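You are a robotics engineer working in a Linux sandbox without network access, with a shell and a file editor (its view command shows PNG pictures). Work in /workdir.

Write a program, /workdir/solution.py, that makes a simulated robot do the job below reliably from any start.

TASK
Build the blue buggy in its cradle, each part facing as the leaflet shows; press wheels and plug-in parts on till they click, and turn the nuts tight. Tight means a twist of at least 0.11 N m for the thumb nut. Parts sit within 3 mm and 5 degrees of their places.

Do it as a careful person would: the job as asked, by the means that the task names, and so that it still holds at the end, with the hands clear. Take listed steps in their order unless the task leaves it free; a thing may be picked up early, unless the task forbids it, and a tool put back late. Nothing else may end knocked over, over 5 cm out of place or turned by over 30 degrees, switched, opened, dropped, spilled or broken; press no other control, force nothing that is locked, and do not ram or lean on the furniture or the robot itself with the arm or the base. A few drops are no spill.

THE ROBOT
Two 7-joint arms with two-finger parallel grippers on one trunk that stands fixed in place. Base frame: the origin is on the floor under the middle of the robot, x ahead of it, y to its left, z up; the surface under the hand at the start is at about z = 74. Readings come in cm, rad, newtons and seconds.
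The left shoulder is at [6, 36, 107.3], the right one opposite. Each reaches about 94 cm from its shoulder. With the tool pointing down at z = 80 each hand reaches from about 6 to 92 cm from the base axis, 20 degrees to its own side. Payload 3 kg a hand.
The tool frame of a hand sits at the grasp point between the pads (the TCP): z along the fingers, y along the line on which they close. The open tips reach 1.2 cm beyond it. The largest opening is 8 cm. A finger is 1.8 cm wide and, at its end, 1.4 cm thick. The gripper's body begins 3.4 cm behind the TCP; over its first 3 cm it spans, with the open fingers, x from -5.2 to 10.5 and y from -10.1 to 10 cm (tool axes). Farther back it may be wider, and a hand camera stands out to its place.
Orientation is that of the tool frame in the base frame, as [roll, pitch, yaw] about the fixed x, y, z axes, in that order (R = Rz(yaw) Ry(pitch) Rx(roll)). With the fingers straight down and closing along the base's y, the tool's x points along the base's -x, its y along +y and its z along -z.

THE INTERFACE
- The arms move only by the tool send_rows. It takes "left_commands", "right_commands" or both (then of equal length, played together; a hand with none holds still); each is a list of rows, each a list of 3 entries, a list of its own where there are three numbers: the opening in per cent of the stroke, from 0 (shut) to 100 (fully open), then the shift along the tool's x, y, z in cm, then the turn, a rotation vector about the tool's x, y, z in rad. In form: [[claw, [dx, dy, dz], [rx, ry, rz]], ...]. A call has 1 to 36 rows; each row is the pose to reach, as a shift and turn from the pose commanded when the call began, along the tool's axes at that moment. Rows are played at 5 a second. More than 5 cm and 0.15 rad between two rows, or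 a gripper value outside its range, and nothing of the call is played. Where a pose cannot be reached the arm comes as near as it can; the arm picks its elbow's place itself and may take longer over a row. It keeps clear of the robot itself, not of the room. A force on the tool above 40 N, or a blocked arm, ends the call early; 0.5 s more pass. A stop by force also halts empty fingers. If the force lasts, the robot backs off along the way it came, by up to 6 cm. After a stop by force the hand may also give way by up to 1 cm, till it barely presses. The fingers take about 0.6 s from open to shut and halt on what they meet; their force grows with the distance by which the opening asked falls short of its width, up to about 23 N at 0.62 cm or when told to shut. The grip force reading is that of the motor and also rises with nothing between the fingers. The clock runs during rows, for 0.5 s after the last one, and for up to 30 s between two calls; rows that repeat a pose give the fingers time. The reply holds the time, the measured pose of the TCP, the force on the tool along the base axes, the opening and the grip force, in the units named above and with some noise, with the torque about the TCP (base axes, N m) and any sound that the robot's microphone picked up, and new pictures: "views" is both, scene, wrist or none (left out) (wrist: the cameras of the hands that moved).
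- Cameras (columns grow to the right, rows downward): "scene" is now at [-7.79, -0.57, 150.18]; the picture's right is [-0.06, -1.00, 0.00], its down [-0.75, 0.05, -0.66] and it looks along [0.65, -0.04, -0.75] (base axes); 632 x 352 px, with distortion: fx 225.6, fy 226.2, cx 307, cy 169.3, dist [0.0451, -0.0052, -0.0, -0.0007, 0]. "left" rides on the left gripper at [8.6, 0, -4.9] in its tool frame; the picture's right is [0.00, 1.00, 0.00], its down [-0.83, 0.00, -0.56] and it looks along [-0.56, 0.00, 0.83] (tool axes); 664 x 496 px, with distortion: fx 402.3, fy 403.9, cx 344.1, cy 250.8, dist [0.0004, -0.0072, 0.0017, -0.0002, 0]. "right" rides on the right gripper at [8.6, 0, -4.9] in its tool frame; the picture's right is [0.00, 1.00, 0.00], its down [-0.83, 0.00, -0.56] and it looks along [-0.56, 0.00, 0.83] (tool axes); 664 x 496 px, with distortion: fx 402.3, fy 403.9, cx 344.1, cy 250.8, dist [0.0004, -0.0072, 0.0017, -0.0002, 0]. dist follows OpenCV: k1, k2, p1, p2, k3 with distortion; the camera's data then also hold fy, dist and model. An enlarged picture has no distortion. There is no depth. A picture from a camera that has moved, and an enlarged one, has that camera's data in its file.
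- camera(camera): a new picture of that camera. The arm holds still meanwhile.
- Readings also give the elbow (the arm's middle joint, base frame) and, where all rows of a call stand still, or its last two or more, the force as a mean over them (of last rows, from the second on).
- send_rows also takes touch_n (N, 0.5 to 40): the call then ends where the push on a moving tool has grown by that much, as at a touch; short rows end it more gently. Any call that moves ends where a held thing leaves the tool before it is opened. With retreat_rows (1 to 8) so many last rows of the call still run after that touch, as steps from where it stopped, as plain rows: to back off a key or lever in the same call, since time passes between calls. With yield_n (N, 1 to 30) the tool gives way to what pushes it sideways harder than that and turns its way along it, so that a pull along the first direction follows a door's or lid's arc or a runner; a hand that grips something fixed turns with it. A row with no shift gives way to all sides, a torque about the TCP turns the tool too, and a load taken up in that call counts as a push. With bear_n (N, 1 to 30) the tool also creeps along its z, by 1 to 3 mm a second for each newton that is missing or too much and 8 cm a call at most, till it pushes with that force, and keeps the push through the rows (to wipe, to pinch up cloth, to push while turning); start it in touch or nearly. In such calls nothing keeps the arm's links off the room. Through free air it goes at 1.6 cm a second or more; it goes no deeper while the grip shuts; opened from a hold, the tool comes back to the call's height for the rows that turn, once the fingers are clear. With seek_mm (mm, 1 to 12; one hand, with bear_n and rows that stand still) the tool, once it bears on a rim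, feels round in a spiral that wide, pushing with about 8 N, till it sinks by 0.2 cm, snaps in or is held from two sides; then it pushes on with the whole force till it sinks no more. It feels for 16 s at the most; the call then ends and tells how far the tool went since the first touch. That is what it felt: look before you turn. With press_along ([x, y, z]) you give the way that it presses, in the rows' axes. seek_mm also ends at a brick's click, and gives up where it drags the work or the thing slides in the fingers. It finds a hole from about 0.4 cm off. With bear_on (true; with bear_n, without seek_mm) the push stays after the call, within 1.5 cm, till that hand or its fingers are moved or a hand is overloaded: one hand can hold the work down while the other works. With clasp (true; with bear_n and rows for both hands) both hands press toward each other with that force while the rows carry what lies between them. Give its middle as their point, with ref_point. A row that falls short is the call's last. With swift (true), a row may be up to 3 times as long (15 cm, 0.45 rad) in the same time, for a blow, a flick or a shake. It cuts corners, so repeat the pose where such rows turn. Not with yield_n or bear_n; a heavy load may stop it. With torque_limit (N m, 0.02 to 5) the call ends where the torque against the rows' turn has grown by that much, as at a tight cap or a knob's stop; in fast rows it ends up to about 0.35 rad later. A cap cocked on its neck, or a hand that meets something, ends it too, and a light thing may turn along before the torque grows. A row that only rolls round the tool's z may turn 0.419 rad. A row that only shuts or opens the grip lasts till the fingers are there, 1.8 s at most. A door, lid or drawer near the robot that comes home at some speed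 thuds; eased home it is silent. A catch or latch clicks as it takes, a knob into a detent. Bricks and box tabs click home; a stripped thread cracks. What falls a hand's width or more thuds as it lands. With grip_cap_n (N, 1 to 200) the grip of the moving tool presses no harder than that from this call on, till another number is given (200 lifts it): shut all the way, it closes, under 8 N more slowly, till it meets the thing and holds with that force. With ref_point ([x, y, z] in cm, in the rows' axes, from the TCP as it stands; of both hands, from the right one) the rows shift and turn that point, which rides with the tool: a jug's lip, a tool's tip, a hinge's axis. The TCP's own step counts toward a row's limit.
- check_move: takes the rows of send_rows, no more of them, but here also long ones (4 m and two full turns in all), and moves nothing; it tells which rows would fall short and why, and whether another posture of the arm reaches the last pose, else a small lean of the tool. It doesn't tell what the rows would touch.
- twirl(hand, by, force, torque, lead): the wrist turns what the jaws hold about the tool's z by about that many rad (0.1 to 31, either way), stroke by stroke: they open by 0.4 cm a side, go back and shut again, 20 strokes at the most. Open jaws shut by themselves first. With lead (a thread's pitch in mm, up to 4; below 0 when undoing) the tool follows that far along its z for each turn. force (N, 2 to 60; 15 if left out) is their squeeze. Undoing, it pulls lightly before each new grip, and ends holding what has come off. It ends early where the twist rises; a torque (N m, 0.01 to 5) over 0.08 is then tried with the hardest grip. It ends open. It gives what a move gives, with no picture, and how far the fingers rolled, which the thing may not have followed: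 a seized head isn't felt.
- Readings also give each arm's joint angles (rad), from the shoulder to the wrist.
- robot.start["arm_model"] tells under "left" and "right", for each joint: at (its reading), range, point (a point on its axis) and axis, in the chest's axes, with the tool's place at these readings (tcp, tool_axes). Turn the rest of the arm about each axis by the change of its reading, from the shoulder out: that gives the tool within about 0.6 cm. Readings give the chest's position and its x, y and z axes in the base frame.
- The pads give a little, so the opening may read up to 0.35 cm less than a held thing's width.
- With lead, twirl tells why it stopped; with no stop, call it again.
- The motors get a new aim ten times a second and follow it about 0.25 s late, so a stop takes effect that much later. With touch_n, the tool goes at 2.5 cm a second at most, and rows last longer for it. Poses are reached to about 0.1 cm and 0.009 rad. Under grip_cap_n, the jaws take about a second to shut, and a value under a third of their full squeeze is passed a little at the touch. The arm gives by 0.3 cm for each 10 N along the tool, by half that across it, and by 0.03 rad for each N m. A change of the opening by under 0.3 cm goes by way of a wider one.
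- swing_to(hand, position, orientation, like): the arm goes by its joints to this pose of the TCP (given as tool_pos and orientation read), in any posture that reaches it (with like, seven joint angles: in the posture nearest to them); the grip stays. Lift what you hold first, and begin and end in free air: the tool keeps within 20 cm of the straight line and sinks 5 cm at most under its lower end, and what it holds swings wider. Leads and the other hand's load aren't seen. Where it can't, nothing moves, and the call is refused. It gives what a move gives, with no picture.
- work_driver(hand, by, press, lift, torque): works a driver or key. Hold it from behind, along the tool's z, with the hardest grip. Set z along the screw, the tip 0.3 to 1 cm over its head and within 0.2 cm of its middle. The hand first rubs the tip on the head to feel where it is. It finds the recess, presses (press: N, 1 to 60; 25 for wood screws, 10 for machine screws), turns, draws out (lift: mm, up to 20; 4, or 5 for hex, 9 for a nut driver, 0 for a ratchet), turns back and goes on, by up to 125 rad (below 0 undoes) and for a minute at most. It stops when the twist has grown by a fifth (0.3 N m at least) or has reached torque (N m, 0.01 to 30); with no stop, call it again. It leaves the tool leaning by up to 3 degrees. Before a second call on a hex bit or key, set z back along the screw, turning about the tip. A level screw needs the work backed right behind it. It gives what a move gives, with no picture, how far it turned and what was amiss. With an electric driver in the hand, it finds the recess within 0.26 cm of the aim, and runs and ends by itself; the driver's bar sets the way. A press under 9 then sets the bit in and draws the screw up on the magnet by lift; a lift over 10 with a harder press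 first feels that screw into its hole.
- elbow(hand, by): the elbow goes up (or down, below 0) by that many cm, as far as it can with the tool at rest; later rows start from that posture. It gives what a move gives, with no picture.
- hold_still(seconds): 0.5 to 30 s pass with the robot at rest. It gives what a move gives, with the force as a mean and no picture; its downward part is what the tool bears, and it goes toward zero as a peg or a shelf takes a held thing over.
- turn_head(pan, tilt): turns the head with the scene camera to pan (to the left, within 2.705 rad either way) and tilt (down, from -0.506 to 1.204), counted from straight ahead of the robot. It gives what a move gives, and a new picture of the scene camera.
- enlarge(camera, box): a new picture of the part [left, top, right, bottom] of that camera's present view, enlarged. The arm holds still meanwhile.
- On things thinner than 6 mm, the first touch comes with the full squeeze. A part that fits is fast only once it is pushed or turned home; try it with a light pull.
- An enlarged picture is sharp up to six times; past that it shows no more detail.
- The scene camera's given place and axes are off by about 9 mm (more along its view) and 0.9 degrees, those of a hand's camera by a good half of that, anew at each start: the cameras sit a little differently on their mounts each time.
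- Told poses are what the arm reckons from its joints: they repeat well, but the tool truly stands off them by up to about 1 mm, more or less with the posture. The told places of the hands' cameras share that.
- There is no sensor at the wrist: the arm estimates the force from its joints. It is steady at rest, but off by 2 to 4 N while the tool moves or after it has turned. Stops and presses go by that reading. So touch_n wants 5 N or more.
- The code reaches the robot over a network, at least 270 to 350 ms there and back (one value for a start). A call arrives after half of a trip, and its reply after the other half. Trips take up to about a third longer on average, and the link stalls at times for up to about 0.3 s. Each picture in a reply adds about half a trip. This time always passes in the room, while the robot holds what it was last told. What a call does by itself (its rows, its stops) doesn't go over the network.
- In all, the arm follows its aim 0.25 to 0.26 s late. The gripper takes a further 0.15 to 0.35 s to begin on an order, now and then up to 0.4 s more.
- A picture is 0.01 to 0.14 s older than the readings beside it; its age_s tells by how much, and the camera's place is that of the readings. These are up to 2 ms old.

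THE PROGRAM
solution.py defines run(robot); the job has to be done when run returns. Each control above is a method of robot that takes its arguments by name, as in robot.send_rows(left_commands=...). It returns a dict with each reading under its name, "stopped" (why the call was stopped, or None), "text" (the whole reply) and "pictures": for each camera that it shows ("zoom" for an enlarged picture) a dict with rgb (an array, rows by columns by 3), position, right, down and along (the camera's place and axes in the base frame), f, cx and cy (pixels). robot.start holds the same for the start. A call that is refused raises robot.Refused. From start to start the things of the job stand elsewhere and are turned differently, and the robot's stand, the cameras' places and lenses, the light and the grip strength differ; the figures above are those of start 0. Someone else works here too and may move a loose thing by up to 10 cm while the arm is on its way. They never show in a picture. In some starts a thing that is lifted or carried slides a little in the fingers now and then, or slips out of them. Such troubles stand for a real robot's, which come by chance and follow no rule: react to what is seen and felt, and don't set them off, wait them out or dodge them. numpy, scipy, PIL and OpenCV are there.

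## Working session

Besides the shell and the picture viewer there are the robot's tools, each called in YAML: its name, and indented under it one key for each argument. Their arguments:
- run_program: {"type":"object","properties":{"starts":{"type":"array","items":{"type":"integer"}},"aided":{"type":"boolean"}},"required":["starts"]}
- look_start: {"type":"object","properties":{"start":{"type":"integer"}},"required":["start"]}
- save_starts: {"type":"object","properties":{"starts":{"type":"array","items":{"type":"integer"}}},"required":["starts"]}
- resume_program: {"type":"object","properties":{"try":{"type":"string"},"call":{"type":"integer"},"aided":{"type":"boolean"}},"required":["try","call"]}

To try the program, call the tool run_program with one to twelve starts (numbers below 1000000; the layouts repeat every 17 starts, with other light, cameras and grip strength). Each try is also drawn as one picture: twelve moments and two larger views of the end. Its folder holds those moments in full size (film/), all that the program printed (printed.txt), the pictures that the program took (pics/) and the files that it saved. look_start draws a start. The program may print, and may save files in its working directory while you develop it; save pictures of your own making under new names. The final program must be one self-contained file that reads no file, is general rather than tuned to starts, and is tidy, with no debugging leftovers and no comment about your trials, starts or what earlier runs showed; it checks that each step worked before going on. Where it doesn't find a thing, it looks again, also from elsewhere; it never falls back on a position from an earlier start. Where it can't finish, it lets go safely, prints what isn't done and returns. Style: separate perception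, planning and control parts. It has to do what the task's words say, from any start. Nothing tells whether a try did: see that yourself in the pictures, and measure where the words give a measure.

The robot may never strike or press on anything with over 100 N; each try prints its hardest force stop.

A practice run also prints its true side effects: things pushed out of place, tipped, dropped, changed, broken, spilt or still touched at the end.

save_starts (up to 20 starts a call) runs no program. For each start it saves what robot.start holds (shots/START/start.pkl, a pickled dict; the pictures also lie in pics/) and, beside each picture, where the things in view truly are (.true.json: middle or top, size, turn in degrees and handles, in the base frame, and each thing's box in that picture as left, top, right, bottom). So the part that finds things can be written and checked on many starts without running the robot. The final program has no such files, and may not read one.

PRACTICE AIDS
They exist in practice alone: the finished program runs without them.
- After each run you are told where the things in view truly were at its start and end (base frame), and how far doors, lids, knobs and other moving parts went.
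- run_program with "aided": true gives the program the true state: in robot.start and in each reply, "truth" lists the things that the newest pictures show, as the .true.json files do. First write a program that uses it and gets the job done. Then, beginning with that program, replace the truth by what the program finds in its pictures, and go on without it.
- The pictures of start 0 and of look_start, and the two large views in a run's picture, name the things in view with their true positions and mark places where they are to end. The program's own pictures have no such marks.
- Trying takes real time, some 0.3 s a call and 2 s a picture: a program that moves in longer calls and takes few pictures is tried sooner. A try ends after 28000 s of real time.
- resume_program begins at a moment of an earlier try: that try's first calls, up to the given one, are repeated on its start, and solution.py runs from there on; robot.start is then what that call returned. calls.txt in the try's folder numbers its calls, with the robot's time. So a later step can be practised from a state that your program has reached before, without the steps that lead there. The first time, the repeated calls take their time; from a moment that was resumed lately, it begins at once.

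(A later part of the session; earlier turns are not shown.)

run_program:
  starts: [100,101,102,103,104,105,106,107,108,109]

```text
start 100: the program ran to its end; ended at 1289 s after 490 calls; force stops 0; side effects: none; picture: runs/033_start100/film.png
truly, at the start (base frame, cm): drive motor middle [41.6, 14.4, 76.9], turned 5.0 degrees; drive motor middle [41.6, -12.4, 76.9], turned 175.0 degrees; buggy battery middle [47.6, 34.5, 77.4], turned 98.0 degrees; deck spacer middle [30.7, 12.6, 75.9], turned 92.0 degrees; deck spacer middle [53.5, 38.8, 75.9], turned 61.0 degrees; deck spacer middle [62.1, 18.9, 77.7], turned 3.0 degrees; deck spacer middle [31.9, 8.7, 75.9], turned -175.0 degrees; upper deck middle [56.1, -14.2, 77.4], turned -90.0 degrees; drive wheel middle [46.1, 22.0, 76.5], turned 130.0 degrees; drive wheel middle [33.9, -32.3, 76.5], turned 75.0 degrees; thumb nut middle [63.3, 10.7, 76.4], turned -128.0 degrees; thumb nut middle [70.8, 35.3, 74.6], turned 34.0 degrees; thumb nut middle [47.6, 13.3, 76.4], turned 73.0 degrees; thumb nut middle [41.1, 8.6, 76.4], turned -1.0 degrees; computer board middle [63.4, -30.3, 76.8], turned 70.0 degrees; driver board middle [47.3, -26.0, 76.9], turned 149.0 degrees
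truly, at the end (base frame, cm): drive motor middle [47.3, 5.2, 79.5], turned 80.0 degrees; drive motor middle [47.2, -3.0, 79.5], turned 98.0 degrees; deck spacer middle [42.1, -2.4, 80.3], turned 39.0 degrees; deck spacer middle [53.8, 4.6, 80.3], turned -25.0 degrees; deck spacer middle [53.8, -2.6, 80.3], turned -25.0 degrees; deck spacer middle [42.2, 4.7, 80.3], turned -161.0 degrees; upper deck middle [48.0, 1.1, 82.2], turned -91.0 degrees; drive wheel middle [45.1, -4.5, 79.5], turned 179.0 degrees; drive wheel middle [45.3, 6.7, 79.5], turned -1.0 degrees; thumb nut middle [42.2, 4.7, 83.2], turned -126.0 degrees; thumb nut middle [53.8, 4.6, 83.2], turned -38.0 degrees; thumb nut middle [42.1, -2.5, 83.2], turned 68.0 degrees; thumb nut middle [53.7, -2.6, 83.2], turned 125.0 degrees; computer board middle [49.0, 1.0, 84.1], turned -91.0 degrees; driver board middle [48.6, 1.0, 85.7], turned -91.0 degrees; range finder middle [42.1, 1.2, 84.0], turned -91.0 degrees
Setback: the motor slipped in the fingers.
Setback: the nut slipped in the fingers.
Setback: the driver slipped in the fingers.
The buggy is built.

start 101: the program ran to its end; ended at 1127 s after 431 calls; force stops 0; side effects: rv wheel1 on the floor; picture: runs/033_start101/film.png
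truly, at the start (base frame, cm): drive motor middle [41.6, 19.4, 76.9], turned 5.0 degrees; drive motor middle [41.6, -7.4, 76.9], turned 175.0 degrees; buggy battery middle [34.2, 5.5, 77.4], turned -49.0 degrees; deck spacer middle [34.1, 28.9, 77.7], turned 140.0 degrees; deck spacer middle [45.7, 33.9, 77.7], turned -90.0 degrees; deck spacer middle [31.2, 36.8, 74.6], turned -134.0 degrees; deck spacer middle [32.0, 20.4, 75.9], turned -10.0 degrees; upper deck middle [55.0, -9.0, 77.4], turned -90.0 degrees; drive wheel middle [36.8, 44.1, 74.7], turned 40.0 degrees; drive wheel middle [31.5, -16.2, 75.5], turned -66.0 degrees; thumb nut middle [69.1, 36.5, 74.6], turned -20.0 degrees; thumb nut middle [55.7, 15.5, 76.4], turned 52.0 degrees; thumb nut middle [69.5, 41.3, 74.6], turned 126.0 degrees; thumb nut middle [61.9, 43.6, 74.6], turned -41.0 degrees; computer board middle [51.5, -29.3, 75.9], turned -83.0 degrees; driver board middle [59.1, 9.0, 76.9], turned -177.0 degrees
truly, at the end (base frame, cm): drive motor middle [47.5, 10.2, 79.5], turned 0.0 degrees; buggy battery middle [48.0, 6.1, 80.0], turned -92.0 degrees; deck spacer middle [53.9, 9.5, 80.3], turned -73.0 degrees; deck spacer middle [42.3, 9.9, 80.3], turned -70.0 degrees; deck spacer middle [53.7, 2.3, 80.3], turned -13.0 degrees; upper deck middle [48.0, 6.0, 82.2], turned -92.0 degrees; drive wheel middle [45.0, 0.6, 79.5], turned -2.0 degrees; drive wheel middle [32.5, -15.7, 0.7], turned -122.0 degrees; thumb nut middle [53.7, 2.3, 83.2], turned -95.0 degrees; thumb nut middle [42.3, 9.9, 83.2], turned 113.0 degrees; thumb nut middle [42.1, 2.7, 83.2], turned 40.0 degrees; thumb nut middle [53.9, 9.5, 83.2], turned -148.0 degrees; computer board middle [51.5, -29.3, 75.9], turned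 -83.0 degrees; driver board middle [59.1, 9.0, 76.9], turned -177.0 degrees; range finder middle [66.6, -22.8, 75.4], turned 75.0 degrees; light bar middle [51.9, 46.5, 74.8], turned -19.0 degrees
Stopped: no wheel is in sight.
Not fitted: 1 x wheel, 1 x computer, 1 x driver, 1 x sensor, 2 x strip.

start 102: the program ran to its end; ended at 1174 s after 427 calls; force stops 0; side effects: none; picture: runs/033_start102/film.png
truly, at the start (base frame, cm): drive motor middle [51.6, 14.4, 76.9], turned 5.0 degrees; drive motor middle [51.6, -12.4, 76.9], turned 175.0 degrees; buggy battery middle [45.0, 6.1, 77.4], turned 163.0 degrees; deck spacer middle [62.5, 34.9, 77.7], turned 143.0 degrees; deck spacer middle [68.9, -6.2, 77.7], turned 107.0 degrees; deck spacer middle [41.5, 28.0, 75.9], turned 170.0 degrees; deck spacer middle [44.4, 25.8, 77.7], turned -173.0 degrees; upper deck middle [65.0, -14.0, 77.4], turned -90.0 degrees; drive wheel middle [78.9, 33.1, 74.7], turned 90.0 degrees; drive wheel middle [60.5, -35.0, 75.3], turned -146.0 degrees; thumb nut middle [53.4, 19.8, 76.4], turned 65.0 degrees; thumb nut middle [59.0, 33.5, 76.4], turned 174.0 degrees; thumb nut middle [58.1, 24.1, 76.4], turned -110.0 degrees; thumb nut middle [45.7, 17.4, 76.4], turned -11.0 degrees; computer board middle [46.3, -4.5, 76.8], turned 160.0 degrees; driver board middle [45.8, -22.9, 76.9], turned 83.0 degrees
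truly, at the end (base frame, cm): drive motor middle [57.3, -3.0, 79.5], turned 98.0 degrees; deck spacer middle [63.8, -2.6, 80.3], turned 116.0 degrees; deck spacer middle [52.2, -2.4, 80.3], turned -149.0 degrees; deck spacer middle [52.3, 4.7, 80.3], turned 173.0 degrees; upper deck middle [58.1, 1.1, 82.2], turned -91.0 degrees; drive wheel middle [55.3, 6.7, 79.5], turned 179.0 degrees; drive wheel middle [55.2, -4.5, 79.5], turned 179.0 degrees; thumb nut middle [63.9, 4.6, 83.2], turned 7.0 degrees; thumb nut middle [63.8, -2.6, 83.2], turned 101.0 degrees; thumb nut middle [52.2, -2.4, 83.2], turned 160.0 degrees; thumb nut middle [52.3, 4.8, 83.2], turned -66.0 degrees; computer board middle [59.1, 1.1, 84.1], turned -90.0 degrees; driver board middle [58.7, 1.1, 85.7], turned -91.0 degrees; range finder middle [52.1, 1.2, 84.0], turned -91.0 degrees; light bar middle [58.1, 5.3, 83.4], turned -91.0 degrees; light bar middle [58.0, -3.1, 83.4], turned -91.0 degrees
The buggy is built.

start 103: the program ran to its end; ended at 1192 s after 444 calls; force stops 0; side effects: none; picture: runs/033_start103/film.png
truly, at the start (base frame, cm): drive motor middle [36.6, 19.4, 76.9], turned 5.0 degrees; drive motor middle [36.6, -7.3, 76.9], turned 175.0 degrees; buggy battery middle [29.6, 29.9, 77.4], turned -105.0 degrees; deck spacer middle [54.5, 17.1, 77.7], turned 63.0 degrees; deck spacer middle [41.1, 14.4, 77.7], turned 11.0 degrees; deck spacer middle [62.6, 38.9, 75.9], turned -91.0 degrees; deck spacer middle [57.7, 30.0, 77.7], turned -70.0 degrees; upper deck middle [50.0, -9.0, 77.4], turned -90.0 degrees; drive wheel middle [50.6, 24.2, 76.5], turned 2.0 degrees; drive wheel middle [35.1, -21.0, 76.5], turned 98.0 degrees; thumb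 nut middle [58.6, 44.4, 74.6], turned -143.0 degrees; thumb nut middle [57.8, 16.6, 76.4], turned 165.0 degrees; thumb nut middle [38.7, 28.3, 76.4], turned -128.0 degrees; thumb nut middle [54.3, 38.7, 76.4], turned 165.0 degrees; computer board middle [25.0, -12.9, 76.1], turned 20.0 degrees; driver board middle [35.7, -31.5, 75.1], turned 160.0 degrees
truly, at the end (base frame, cm): deck spacer middle [37.2, 2.5, 80.3], turned -80.0 degrees; upper deck middle [43.0, 6.1, 82.2], turned -91.0 degrees; drive wheel middle [40.1, 0.5, 79.5], turned -1.0 degrees; drive wheel middle [40.3, 11.7, 79.5], turned -1.0 degrees; thumb nut middle [48.7, 2.4, 83.2], turned 158.0 degrees; thumb nut middle [48.8, 9.6, 83.2], turned 108.0 degrees; thumb nut middle [37.2, 9.7, 83.2], turned -167.0 degrees; thumb nut middle [37.1, 2.5, 83.2], turned 72.0 degrees; computer board middle [44.0, 6.1, 84.1], turned -91.0 degrees; driver board middle [43.6, 6.1, 85.7], turned -91.0 degrees; range finder middle [37.1, 6.1, 84.0], turned -91.0 degrees; light bar middle [43.0, 10.3, 83.4], turned -91.0 degrees; light bar middle [43.0, 1.9, 83.4], turned -91.0 degrees
Setback: the strip does not lie as it did.
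The buggy is built.

start 104: the program ran to its end; ended at 1530 s after 588 calls; force stops 0; side effects: none; picture: runs/033_start104/film.png
truly, at the start (base frame, cm): drive motor middle [36.6, 19.4, 76.9], turned 5.0 degrees; drive motor middle [36.6, -7.4, 76.9], turned 175.0 degrees; buggy battery middle [65.3, 35.1, 75.6], turned 116.0 degrees; deck spacer middle [52.4, 33.8, 77.7], turned -56.0 degrees; deck spacer middle [38.2, 23.3, 77.7], turned -70.0 degrees; deck spacer middle [53.1, 13.4, 77.7], turned 69.0 degrees; deck spacer middle [39.0, 26.5, 77.7], turned 101.0 degrees; upper deck middle [50.0, -9.0, 77.4], turned -90.0 degrees; drive wheel middle [30.7, 12.7, 76.5], turned 106.0 degrees; drive wheel middle [30.7, 0.8, 76.5], turned -144.0 degrees; thumb nut middle [32.5, 25.6, 76.4], turned -137.0 degrees; thumb nut middle [35.9, 42.5, 74.6], turned 141.0 degrees; thumb nut middle [56.0, 43.9, 74.6], turned -43.0 degrees; thumb nut middle [24.9, 30.3, 74.6], turned -66.0 degrees; computer board middle [50.4, -19.8, 76.8], turned 16.0 degrees; driver board middle [55.1, -29.8, 75.6], turned -174.0 degrees
truly, at the end (base frame, cm): drive motor middle [42.3, 10.2, 79.5], turned 80.0 degrees; buggy battery middle [42.9, 6.0, 80.0], turned 90.0 degrees; deck spacer middle [37.1, 9.7, 80.3], turned -62.0 degrees; deck spacer middle [37.1, 2.5, 80.3], turned 145.0 degrees; upper deck middle [42.9, 6.1, 82.2], turned -90.0 degrees; drive wheel middle [40.0, 0.5, 79.5], turned 180.0 degrees; drive wheel middle [40.2, 11.7, 79.5], turned -1.0 degrees; thumb nut middle [48.7, 2.4, 83.2], turned 156.0 degrees; thumb nut middle [37.1, 2.5, 83.2], turned -21.0 degrees; thumb nut middle [48.7, 9.6, 83.2], turned -121.0 degrees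; thumb nut middle [37.1, 9.7, 83.2], turned 79.0 degrees; computer board middle [43.9, 6.1, 84.1], turned -91.0 degrees; driver board middle [43.5, 6.1, 85.7], turned -90.0 degrees; range finder middle [37.0, 6.1, 84.0], turned -90.0 degrees; light bar middle [27.6, 41.9, 74.5], turned -24.0 degrees; light bar middle [42.9, 1.9, 83.4], turned 90.0 degrees
Setback: the nut slipped in the fingers.
Setback: the wheel does not lie as it did.
Setback: the left arm has no free way.
Setback: the left arm has no free way.
Setback: the left arm has no free way.
Setback: the left arm has no free way.
Setback: the left arm has no free way.
Setback: the left arm has no free way.
Setback: the left arm has no free way.
Setback: the left arm has no free way.
Setback: the left arm has no free way.
Setback: the left arm has no free way.
Setback: the left arm has no free way.
Setback: the left arm has no free way.
Setback: the left arm has no free way.
Stopped: the strip takes too many tries.
Not fitted: 1 x strip.

start 105: the program ran to its end; ended at 1277 s after 466 calls; force stops 0; side effects: none; picture: runs/033_start105/film.png
truly, at the start (base frame, cm): drive motor middle [36.6, 9.4, 76.9], turned 5.0 degrees; drive motor middle [36.6, -17.4, 76.9], turned 175.0 degrees; buggy battery middle [56.0, 16.5, 77.4], turned -141.0 degrees; deck spacer middle [27.3, 17.9, 75.9], turned -33.0 degrees; deck spacer middle [62.3, 20.9, 75.9], turned -125.0 degrees; deck spacer middle [54.8, 32.0, 75.9], turned 144.0 degrees; deck spacer middle [58.4, -9.7, 77.7], turned -28.0 degrees; upper deck middle [38.3, -37.1, 77.4], turned -178.0 degrees; drive wheel middle [40.3, 31.1, 75.6], turned 70.0 degrees; drive wheel middle [48.7, -15.9, 76.5], turned -123.0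 degrees; thumb nut middle [48.3, 16.5, 76.4], turned -29.0 degrees; thumb nut middle [32.5, 31.8, 74.6], turned 74.0 degrees; thumb nut middle [47.5, 20.8, 76.4], turned -164.0 degrees; thumb nut middle [65.7, 25.1, 74.6], turned -150.0 degrees; computer board middle [43.7, -23.7, 76.8], turned -82.0 degrees; driver board middle [62.5, -33.5, 75.1], turned -174.0 degrees
truly, at the end (base frame, cm): drive motor middle [42.2, -8.0, 79.5], turned 97.0 degrees; deck spacer middle [48.7, -7.7, 80.3], turned -159.0 degrees; upper deck middle [43.0, -4.0, 82.2], turned -92.0 degrees; drive wheel middle [40.4, 1.7, 79.5], turned -2.0 degrees; drive wheel middle [40.0, -9.4, 79.5], turned -2.0 degrees; thumb nut middle [37.3, -0.2, 83.2], turned -65.0 degrees; thumb nut middle [37.0, -7.4, 83.2], turned -13.0 degrees; thumb nut middle [48.9, -0.5, 83.2], turned 123.0 degrees; thumb nut middle [48.6, -7.7, 83.2], turned 131.0 degrees; computer board middle [44.0, -4.0, 84.1], turned -92.0 degrees; driver board middle [43.6, -4.0, 85.7], turned -91.0 degrees; range finder middle [37.0, -3.8, 84.0], turned -92.0 degrees; light bar middle [43.1, 0.2, 83.4], turned 88.0 degrees; light bar middle [42.8, -8.2, 83.4], turned -91.0 degrees
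The buggy is built.

start 106: the program ran to its end; ended at 1221 s after 453 calls; force stops 0; side effects: none; picture: runs/033_start106/film.png
truly, at the start (base frame, cm): drive motor middle [36.6, 14.4, 76.9], turned 5.0 degrees; drive motor middle [36.6, -12.4, 76.9], turned 175.0 degrees; buggy battery middle [65.5, 32.6, 75.6], turned 99.0 degrees; deck spacer middle [44.2, 19.3, 77.7], turned 180.0 degrees; deck spacer middle [56.9, 9.1, 77.7], turned 113.0 degrees; deck spacer middle [51.9, 1.0, 77.7], turned 10.0 degrees; deck spacer middle [39.4, 38.1, 75.9], turned 117.0 degrees; upper deck middle [50.0, -14.0, 77.4], turned -90.0 degrees; drive wheel middle [52.0, 41.4, 74.7], turned -126.0 degrees; drive wheel middle [28.1, -27.7, 76.5], turned 159.0 degrees; thumb nut middle [28.7, 33.8, 76.4], turned -4.0 degrees; thumb nut middle [51.1, 32.7, 76.4], turned 48.0 degrees; thumb nut middle [28.3, 30.2, 76.4], turned -18.0 degrees; thumb nut middle [60.9, 39.5, 74.6], turned 161.0 degrees; computer board middle [48.4, -33.9, 76.5], turned 29.0 degrees; driver board middle [31.5, -5.9, 76.9], turned 70.0 degrees
truly, at the end (base frame, cm): drive motor middle [42.3, 5.2, 79.5], turned 79.0 degrees; deck spacer middle [48.7, -2.7, 80.3], turned 153.0 degrees; deck spacer middle [48.8, 4.5, 80.3], turned 60.0 degrees; deck spacer middle [37.2, 4.7, 80.3], turned 84.0 degrees; upper deck middle [42.9, 1.0, 82.2], turned -91.0 degrees; drive wheel middle [40.1, -4.5, 79.5], turned -1.0 degrees; drive wheel middle [40.3, 6.7, 79.5], turned 178.0 degrees; thumb nut middle [37.2, 4.8, 83.2], turned -133.0 degrees; thumb nut middle [37.1, -2.4, 83.2], turned -40.0 degrees; thumb nut middle [48.7, -2.6, 83.2], turned -70.0 degrees; thumb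 nut middle [48.8, 4.6, 83.2], turned 83.0 degrees; computer board middle [43.9, 1.0, 84.1], turned -91.0 degrees; driver board middle [43.5, 1.0, 85.7], turned -91.0 degrees; range finder middle [37.0, 1.1, 84.0], turned -91.0 degrees; light bar middle [43.0, 5.2, 83.4], turned 89.0 degrees; light bar middle [42.8, -3.2, 83.4], turned -91.0 degrees
The buggy is built.

start 107: the program ran to its end; ended at 1255 s after 470 calls; force stops 0; side effects: none; picture: runs/033_start107/film.png
truly, at the start (base frame, cm): drive motor middle [36.6, 19.4, 76.9], turned 5.0 degrees; drive motor middle [36.6, -7.4, 76.9], turned 175.0 degrees; buggy battery middle [47.2, 17.6, 77.4], turned 25.0 degrees; deck spacer middle [31.6, 6.0, 77.7], turned 165.0 degrees; deck spacer middle [48.6, 25.7, 77.7], turned 148.0 degrees; deck spacer middle [50.4, 38.7, 77.7], turned 82.0 degrees; deck spacer middle [56.8, 13.6, 77.7], turned 6.0 degrees; upper deck middle [51.2, -7.4, 77.4], turned 94.0 degrees; drive wheel middle [33.2, 42.2, 75.3], turned -179.0 degrees; drive wheel middle [29.2, -23.7, 76.5], turned -174.0 degrees; thumb nut middle [29.3, 29.6, 76.4], turned -1.0 degrees; thumb nut middle [41.1, 34.4, 76.4], turned 160.0 degrees; thumb nut middle [47.1, 46.8, 74.6], turned 148.0 degrees; thumb nut middle [26.4, 11.7, 74.6], turned 157.0 degrees; computer board middle [42.6, -23.2, 76.8], turned 10.0 degrees; driver board middle [56.3, 7.5, 76.9], turned 130.0 degrees
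truly, at the end (base frame, cm): deck spacer middle [48.7, 2.3, 80.3], turned -125.0 degrees; upper deck middle [43.0, 6.0, 82.2], turned -91.0 degrees; drive wheel middle [40.1, 0.4, 79.5], turned 0.0 degrees; drive wheel middle [40.3, 11.6, 79.5], turned 179.0 degrees; thumb nut middle [37.2, 9.7, 83.2], turned -2.0 degrees; thumb nut middle [37.1, 2.5, 83.2], turned 129.0 degrees; thumb nut middle [48.8, 9.5, 83.2], turned 65.0 degrees; thumb nut middle [48.7, 2.3, 83.2], turned 166.0 degrees; computer board middle [43.9, 6.0, 84.1], turned -91.0 degrees; driver board middle [43.5, 6.0, 85.7], turned -90.0 degrees; range finder middle [37.0, 6.1, 84.0], turned -91.0 degrees; light bar middle [43.0, 10.2, 83.4], turned 90.0 degrees; light bar middle [42.9, 1.8, 83.4], turned 89.0 degrees
Setback: the strip does not lie as it did.
The buggy is built.

start 108: the program ran to its end; ended at 1435 s after 560 calls; force stops 0; side effects: none; picture: runs/033_start108/film.png
truly, at the start (base frame, cm): drive motor middle [41.6, 19.4, 76.9], turned 5.0 degrees; drive motor middle [41.6, -7.4, 76.9], turned 175.0 degrees; buggy battery middle [55.0, 18.5, 77.4], turned -90.0 degrees; deck spacer middle [59.9, 8.1, 77.7], turned 110.0 degrees; deck spacer middle [32.0, 6.5, 75.9], turned 127.0 degrees; deck spacer middle [47.1, 42.0, 75.9], turned 124.0 degrees; deck spacer middle [34.1, 29.9, 77.7], turned 153.0 degrees; upper deck middle [55.0, -9.0, 77.4], turned -90.0 degrees; drive wheel middle [54.2, 41.6, 75.4], turned 25.0 degrees; drive wheel middle [40.5, -15.0, 76.5], turned -90.0 degrees; thumb nut middle [51.4, 25.2, 76.4], turned 166.0 degrees; thumb nut middle [70.5, 31.4, 74.6], turned -32.0 degrees; thumb nut middle [33.8, 35.5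, 76.4], turned 156.0 degrees; thumb nut middle [33.4, 23.9, 76.4], turned 167.0 degrees; computer board middle [55.8, -29.9, 76.0], turned 44.0 degrees; driver board middle [33.7, -10.8, 76.9], turned -11.0 degrees
truly, at the end (base frame, cm): drive motor middle [47.2, 2.0, 79.5], turned 97.0 degrees; deck spacer middle [53.7, 2.4, 80.3], turned 163.0 degrees; upper deck middle [48.0, 6.1, 82.2], turned -91.0 degrees; drive wheel middle [45.1, 0.5, 79.5], turned 179.0 degrees; drive wheel middle [45.3, 11.7, 79.5], turned 179.0 degrees; thumb nut middle [53.9, 9.6, 83.2], turned 97.0 degrees; thumb nut middle [42.3, 9.8, 83.2], turned 115.0 degrees; thumb nut middle [53.7, 2.4, 83.2], turned 87.0 degrees; thumb nut middle [42.1, 2.6, 83.2], turned 96.0 degrees; computer board middle [49.0, 6.1, 84.1], turned -91.0 degrees; driver board middle [48.6, 6.1, 85.7], turned -91.0 degrees; range finder middle [42.0, 6.2, 84.0], turned -91.0 degrees; light bar middle [48.0, 10.3, 83.4], turned 89.0 degrees; light bar middle [47.9, 1.9, 83.4], turned -91.0 degrees
Setback: the spacer slipped in the fingers.
Setback: the deck does not lie as it did.
Setback: the computer slipped in the fingers.
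Setback: the sensor slipped in the fingers.
The buggy is built.

start 109: the program ran to its end; ended at 1246 s after 446 calls; force stops 0; side effects: none; picture: runs/033_start109/film.png
truly, at the start (base frame, cm): drive motor middle [41.6, 19.4, 76.9], turned 5.0 degrees; drive motor middle [41.6, -7.4, 76.9], turned 175.0 degrees; buggy battery middle [35.7, 41.8, 77.0], turned 16.0 degrees; deck spacer middle [45.2, 15.0, 77.7], turned -158.0 degrees; deck spacer middle [36.8, 10.2, 77.7], turned -123.0 degrees; deck spacer middle [40.2, 33.1, 77.7], turned 125.0 degrees; deck spacer middle [52.4, 34.0, 77.7], turned -15.0 degrees; upper deck middle [57.3, -6.2, 77.4], turned 89.0 degrees; drive wheel middle [60.2, 39.4, 76.5], turned -93.0 degrees; drive wheel middle [63.2, -20.9, 76.5], turned 151.0 degrees; thumb nut middle [47.7, 42.3, 74.6], turned 161.0 degrees; thumb nut middle [61.7, 3.5, 76.4], turned 2.0 degrees; thumb nut middle [66.2, 44.8, 74.6], turned -174.0 degrees; thumb nut middle [34.4, 22.8, 76.4], turned 27.0 degrees; computer board middle [60.1, -30.5, 76.1], turned 83.0 degrees; driver board middle [50.4, -34.6, 75.1], turned 77.0 degrees
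truly, at the end (base frame, cm): drive motor middle [47.5, 10.2, 79.5], turned 80.0 degrees; deck spacer middle [53.7, 2.3, 80.3], turned -114.0 degrees; deck spacer middle [42.3, 9.9, 80.3], turned 95.0 degrees; deck spacer middle [53.9, 9.5, 80.3], turned -6.0 degrees; upper deck middle [48.0, 6.1, 82.2], turned -92.0 degrees; drive wheel middle [45.0, 0.6, 79.5], turned 178.0 degrees; drive wheel middle [45.4, 11.8, 79.5], turned -2.0 degrees; thumb nut middle [53.7, 2.3, 83.2], turned 7.0 degrees; thumb nut middle [42.1, 2.7, 83.2], turned -138.0 degrees; thumb nut middle [53.9, 9.5, 83.2], turned 110.0 degrees; thumb nut middle [42.3, 9.9, 83.2], turned -22.0 degrees; computer board middle [49.0, 6.0, 84.1], turned -92.0 degrees; driver board middle [48.6, 6.0, 85.7], turned -92.0 degrees; range finder middle [42.1, 6.2, 84.0], turned -91.0 degrees; light bar middle [47.9, 1.9, 83.4], turned -92.0 degrees; light bar middle [48.1, 10.3, 83.4], turned 88.0 degrees
The buggy is built.
```

```bash
cd /workdir; python dev/lg.py 33 | cut -c1-200 | head -120; grep -c pop runs/033_*/log.txt | tr '\n' ' '
```

```text
== 100 L15
54 129s TROUBLE the motor slipped in the fingers
152 316s SEEK [-0.06 -0.12 -5.01] [0.3 -0.4 0.2]
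271 737s PLAN nut [41.1 8.7 76.3] [0 0 -163] q1.03 | r lean23 w2.0 c0.9 | r lean23 w2.0 c0.9 SPOT 3s
296 789s TROUBLE the nut slipped in the fingers
387 1054s SEEK [-0.03 -0.01 -0.49] [0.6 0. 0.2] heard: snap
397 1075s swing_to stopped (right hand): the held thing left the tool F [0.4, 0.4, -1.7]
397 1075s TROUBLE the driver slipped in the fingers
456 1207s PLAN strip [65.9 38. 74.7] [0 0 85] q0.89 | l lean0 w1.2 c0.1 | l lean0 w1.2 c0.0 SPOT 9s
490 1288s END real 2037s cpu 124s
== 101 L16
132 262s PLAN spacer [31.1 36.8 74.5] [90 0 -135] q0.93 | l lean30 w1.2 c2.5 | l lean30 w1.2 c1.5 SPOT 43s
150 324s PLAN spacer [50.4 23. 76.3] [90 0 -105] q1.04 | l lean23 w1.2 c1.6 | l lean68 w1.2 c3.1 [-5.8 3.6] 6s
165 362s seated spacer [-0.04 -0. 0.46] [-0.1 -0.8 -0.1] q0.96
260 673s held [0.11 0.02 -0.3 ] [-0.2 -0. 0. ] q [0.95 1.01]
269 696s send_rows None heard: thud, thud F [3.1, -0.3, 0.4]
323 927s examine wheel [30.4 -17.4 76.4] [131 0 90] q-0.02 2 moved 1.88 2.71
333 950s held [0.04 0.04 -0.23] [0.1 0.2 -0.1] q [0.56 0.91]
355 987s stock: missing ['wheel'] chassis [47.99 6.01 78.45]
370 1014s stock: missing ['wheel'] chassis [47.99 6.01 78.45]
385 1038s stock: missing ['wheel'] chassis [47.99 6.01 78.45]
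400 1066s stock: missing ['wheel'] chassis [47.99 6.01 78.45]
415 1093s stock: missing ['wheel'] chassis [47.99 6.01 78.45]
430 1120s stock: missing ['wheel'] chassis [47.99 6.01 78.45]
431 1127s END real 1824s cpu 158s
== 102 L0
118 260s SEEK [0.15 0.07 -4.98] [0.5 0.1 -0.4]
388 1086s PLAN strip [69.1 3.1 76.6] [0 0 4] q0.81 | l lean0 w1.2 c1.6 | l lean0 w1.2 c0.8 SPOT 6s
418 1150s held [-0.22 -0.01 0.11] [0.1 5.1 -0. ] q [0.98 1.07]
422 1163s SEEK [0. 0.15 -0.04] [-0.6 0.2 -0.1] heard: snap
427 1174s END real 1980s cpu 115s
== 103 L1
335 945s PLAN computer [25.1 -12.8 76.1] [-90 0 102] q0.90 | r lean34 w6.6 c5.0 | r lean34 w6.6 c3.8 SPOT 4s
354 994s examine computer [48.6 -11.6 76.8] [0 0 60] q1.10 2 moved 0.70 0.39
401 1098s confirm False strip [29.8 3.3 78.4] [167 -41 -78] q0.88 [-0.86 1.04 3.22] [126.7 62.5 -31.2] q [0.1 0.59]
401 1098s TROUBLE the strip does not lie as it did
409 1113s forgot strip [29.8 3.3 78.4] [167 -41 -78] q0.00
444 1192s END real 1944s cpu 122s
== 104 L2
75 168s held [-0.09 -0.02 0.26] [-0.2 -2.2 -0.4] q [0.75 0.94]
79 192s SEEK [-0.19 0.03 -0.12] [-0.4 -1. 0.7]
229 610s PLAN nut [35.8 42.5 74.5] [0 0 -33] q0.96 | l lean0 w2.0 c3.3 | l lean0 w2.0 c0.3 [-5.8 -3.6] 0s
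263 743s PLAN nut [24.9 30.4 74.6] [180 0 -46] q1.06 | r lean30 w2.0 c2.3 | r lean30 w2.0 c0.8 SPOT 195s
283 814s PLAN nut [45.8 -11. 76.4] [-180 0 -13] q0.95 | l lean0 w2.0 c0.6 | r lean0 w2.0 c0.5 [-5.8 3.6] HANDOVER 3s
291 834s TROUBLE the nut slipped in the fingers
303 857s PLAN nut [45.6 -11.3 76.4] [-180 0 -40] q1.06 | l lean0 w2.0 c0.6 | r lean0 w2.0 c0.5 [-5.8 3.6] HANDOVER 4s
351 1032s confirm False wheel [29.3 11.8 78.8] [-173 70 -172] q1.10 [-1.92 -0.91 3.25] [-43. 103.6 -29.7] q [-0.08 0.38]
351 1032s TROUBLE the wheel does not lie as it did
360 1052s forgot wheel [29.3 11.8 78.8] [-173 70 -172] q0.00
360 1052s forgot strip [28.8 41.1 75.9] [-12 35 63] q0.76
376 1092s PLAN wheel [30.6 0.8 76.4] [0 0 -95] q1.03 | l lean56 w5.8 c4.0 | l lean34 w5.8 c1.8 [-2.81 4.9 ] 2s
403 1154s held [0.03 -0.01 0.58] [0.1 1.5 -0.1] q [0.43 0.87]
422 1189s held [0.1 0.05 0.53] [-0. 6.8 0.1] q [0.26 0.72]
465 1282s seated strip [-0. -0.05 -0.08] [0.9 -0.3 0.2] q0.48
588 1530s END real 2502s cpu 385s
== 105 L3
103 219s held [-0.45 -0.04 0.04] [0.8 8.3 0. ] q [0.65 0.89]
107 229s SEEK [0.26 -0.15 -1.01] [0.1 0.1 -0. ]
107 229s push False [0.22 -0.15 3.94] [-0.1 -0. 0. ] dF [0.2 2.5 0.9]
109 230s held [0.32 0. -0.16] [-0.5 -7.1 -0. ] q [0.86 0.96]
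174 360s SEEK [0.26 -0.07 -0.47] [0.1 0.3 -0.3]
304 906s PLAN strip [44.9 3.7 76.5] [0 0 -160] q0.81 | r lean23 w5.6 c2.5 | r lean23 w5.6 c1.2 SPOT 7s
382 1080s PLAN sensor [47.7 -39.6 74.7] [-170 90 100] q1.01 | r lean0 w4.4 c1.2 | r lean0 w4.4 c0.6 SPOT 8s
399 1126s PLAN sensor [53.2 -20.7 76.5] [180 90 -180] q0.94 | l lean45 w4.4 c2.6 | r lean0 w1.5 c0.6 [-5.7 0. ] HANDOVER 3s
466 1277s END real 2064s cpu 135s
== 106 L4
143 296s SEEK [0.11 -0.06 -4.99] [0.2 0.4 -0.1]
230 604s PLAN nut [28.2 30.3 76.3] [0 0 -159] q0.96 | l lean34 w2.0 c1.6 | l lean34 w2.0 c1.0 SPOT 7s
283 781s PLAN nut [28.6 33.9 76.3] [0 0 170] q1.00 | l lean34 w2.0 c1.5 | l lean34 w2.0 c1.1 SPOT 5s
293 804s held [0.29 0.03 -0.16] [-0. -2.4 -0. ] q [0.79 0.9 ]
377 1056s examine computer [48.3 -34.3 76.3] [-14 -19 125] q0.96 2 moved 0.36 0.05
436 1185s seated strip [-0.02 -0.06 -0.1 ] [0.5 0. 0.4] q0.56
453 1221s END real 2036s cpu 122s
== 107 L5
87 186s held [0.24 -0.05 -0.18] [0.2 0.9 -0. ] q [0.78 0.87]
139 284s PLAN deck [51.1 -7.5 77.4] [0 0 -176] q0.93 | r lean0 w3.8 c0.6 | r lean0 w3.8 c2.1 SPOT 1s
181 369s held [0.22 0.04 -0.26] [0.2 -0. 0. ] q [0.94 1.03]
275 759s PLAN nut [29.3 29.6 76.3] [0 0 44] q0.94 | l lean34 w2.0 c1.4 | l lean34 w2.0 c1.0 SPOT 4s
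423 1152s confirm False strip [64.5 33.7 74.7] [0 0 -135] q0.86 [0. 0. 0.] [0. 0. 0.] q [0.44 0.45]
423 1152s TROUBLE the strip does not lie as it did
438 1186s confirm True strip [64.5 33.9 74.7] [0 0 -134] q0.74 [-0.1 0.05 0. ] [0. 0. -0.6] q [0.49 0.51]
470 1255s END real 2012s cpu 121s
== 108 L6
30 49s stock: missing ['wheel'] chassis [47.93 6.01 78.43]
128 261s TROUBLE the spacer slipped in the fingers
136 276s stock: missing ['wheel'] chassis [47.94 6.01 78.37]
149 311s SEEK [-0.12 -0.17 -4.98] [0.5 -0.6 0.9]
156 322s confirm False deck [56. -11.3 77.2] [0 0 83] q0.94 [1.07 -2.33 -0.01] [0.3 -0.2 83.4] q [-0.03 0.45]
156 322s TROUBLE the deck does not lie as it did
163 336s forgot deck [56. -11.3 77.2] [0 0 83] q0.00
163 336s stock: missing ['wheel'] chassis [47.91 6.04 78.43]
176 368s SEEK [0.04 0.1 -0.98] [0.1 1.4 1. ]
281 790s PLAN nut [70.4 31.4 74.4] [0 0 -170] q0.91 | l lean11 w2.0 c1.0 | l lean11 w2.0 c0.3 SPOT 5s
369 1042s stock: missing ['wheel'] chassis [47.96 6.07 78.47]
385 1070s stock: missing ['wheel'] chassis [47.96 6.07 78.47]
400 1096s stock: missing ['wheel'] chassis [47.96 6.07 78.47]
445 1195s swing_to stopped (right hand): the held thing left the tool F [-2.1, -0.9, 9.2]
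445 1195s TROUBLE the computer slipped in the fingers
560 1435s END real 2295s cpu 145s
== 109 L7
354 1032s PLAN driver [50.3 -34.7 75.1] [-180 0 -13] q0.97 | l lean34 w3.4 c1.9 | r lean22 w1.6 c0.4 [0.6 0. ] HANDOVER 2s
412 1171s PLAN strip [41.6 44.4 74.6] [0 0 -82] q0.75 | l lean11 w1.2 c0.5 | l lean11 w1.2 c0.0 SPOT 11s
422 1198s held [0.09 0.05 -0.25] [0.2 -3.8 -0. ] q [0.75 0.84]
446 1246s END real 2061s cpu 123s
runs/033_start100/log.txt:0 runs/033_start101/log.txt:0 runs/033_start102/log.txt:0 runs/033_start103/log.txt:0 runs/033_start104/log.txt:0 runs/033_start105/log.txt:0 runs/033_start106/log.txt:0 runs/033_start107/log.txt:0 runs/033_start108/log.txt:0 runs/033_start109/log.txt:0 
```

```bash
cd /workdir && grep -n "wheel" runs/033_start101/log.txt | cut -c1-200; tail -22 runs/033_start101/log.txt | cut -c1-200; grep -n thud runs/033_start101/log.txt
```

```text
2:30 48s found wheel [31.4 -16.2 75.4] [-6 -24 16] q0.92
149:323 927s examine wheel [30.4 -17.4 76.4] [131 0 90] q-0.02 2 moved 1.88 2.71
150:323 927s PLAN wheel [36.6 44.1 74.5] [0 0 4] q1.06 | l lean23 w5.8 c1.8 | l lean68 w5.8 c2.0 [-2.81 -4.9 ] 2s
151:327 937s confirm True wheel [36.7 43.9 74.6] [0 0 4] q1.06 [0.06 -0.12 0.11] [-0.2 0. 0. ] q [0.89 1.03]
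160:339 962s seated wheel [-0.01 0.06 -0.03] [0.1 -0.1 -0.2] q0.92
161:355 987s stock: missing ['wheel'] chassis [47.99 6.01 78.45]
162:370 1014s stock: missing ['wheel'] chassis [47.99 6.01 78.45]
163:385 1038s stock: missing ['wheel'] chassis [47.99 6.01 78.45]
164:400 1066s stock: missing ['wheel'] chassis [47.99 6.01 78.45]
165:415 1093s stock: missing ['wheel'] chassis [47.99 6.01 78.45]
166:430 1120s stock: missing ['wheel'] chassis [47.99 6.01 78.45]
316 917s SCREW True
318 919s buggy 0.73 [-0.01 0.1 0.1 ] [0.1 -0.1 -1.9] True
318 919s seated nut [0.01 0.04 0.05] [-0.1 -0.6 -0. ] q0.99
323 927s examine wheel [30.4 -17.4 76.4] [131 0 90] q-0.02 2 moved 1.88 2.71
323 927s PLAN wheel [36.6 44.1 74.5] [0 0 4] q1.06 | l lean23 w5.8 c1.8 | l lean68 w5.8 c2.0 [-2.81 -4.9 ] 2s
327 937s confirm True wheel [36.7 43.9 74.6] [0 0 4] q1.06 [0.06 -0.12 0.11] [-0.2 0. 0. ] q [0.89 1.03]
329 943s gap 5.61 27.6
333 950s held [0.04 0.04 -0.23] [0.1 0.2 -0.1] q [0.56 0.91]
333 950s buggy 0.84 [0.07 0.01 0.14] [0.1 -0. -2. ] True
335 953s held [0.01 -0.02 0. ] [-0.1 0.1 0. ] q [0.91 0.91]
335 953s buggy 0.74 [0.03 -0.01 0.15] [0.2 0. -1.9] True
336 958s send_rows None heard: snap F [2.1, -5.8, -0.6]
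336 958s push True [0. 0.07 0.04] [-0.4 -0. -0.4] dF [2.2 -3.6 -1.2]
339 962s buggy 0.78 [0.06 0. 0.16] [0.1 -0. -2. ] True
339 962s seated wheel [-0.01 0.06 -0.03] [0.1 -0.1 -0.2] q0.92
355 987s stock: missing ['wheel'] chassis [47.99 6.01 78.45]
370 1014s stock: missing ['wheel'] chassis [47.99 6.01 78.45]
385 1038s stock: missing ['wheel'] chassis [47.99 6.01 78.45]
400 1066s stock: missing ['wheel'] chassis [47.99 6.01 78.45]
415 1093s stock: missing ['wheel'] chassis [47.99 6.01 78.45]
430 1120s stock: missing ['wheel'] chassis [47.99 6.01 78.45]
431 1127s END real 1824s cpu 158s
130:269 696s send_rows None heard: thud, thud F [3.1, -0.3, 0.4]
```

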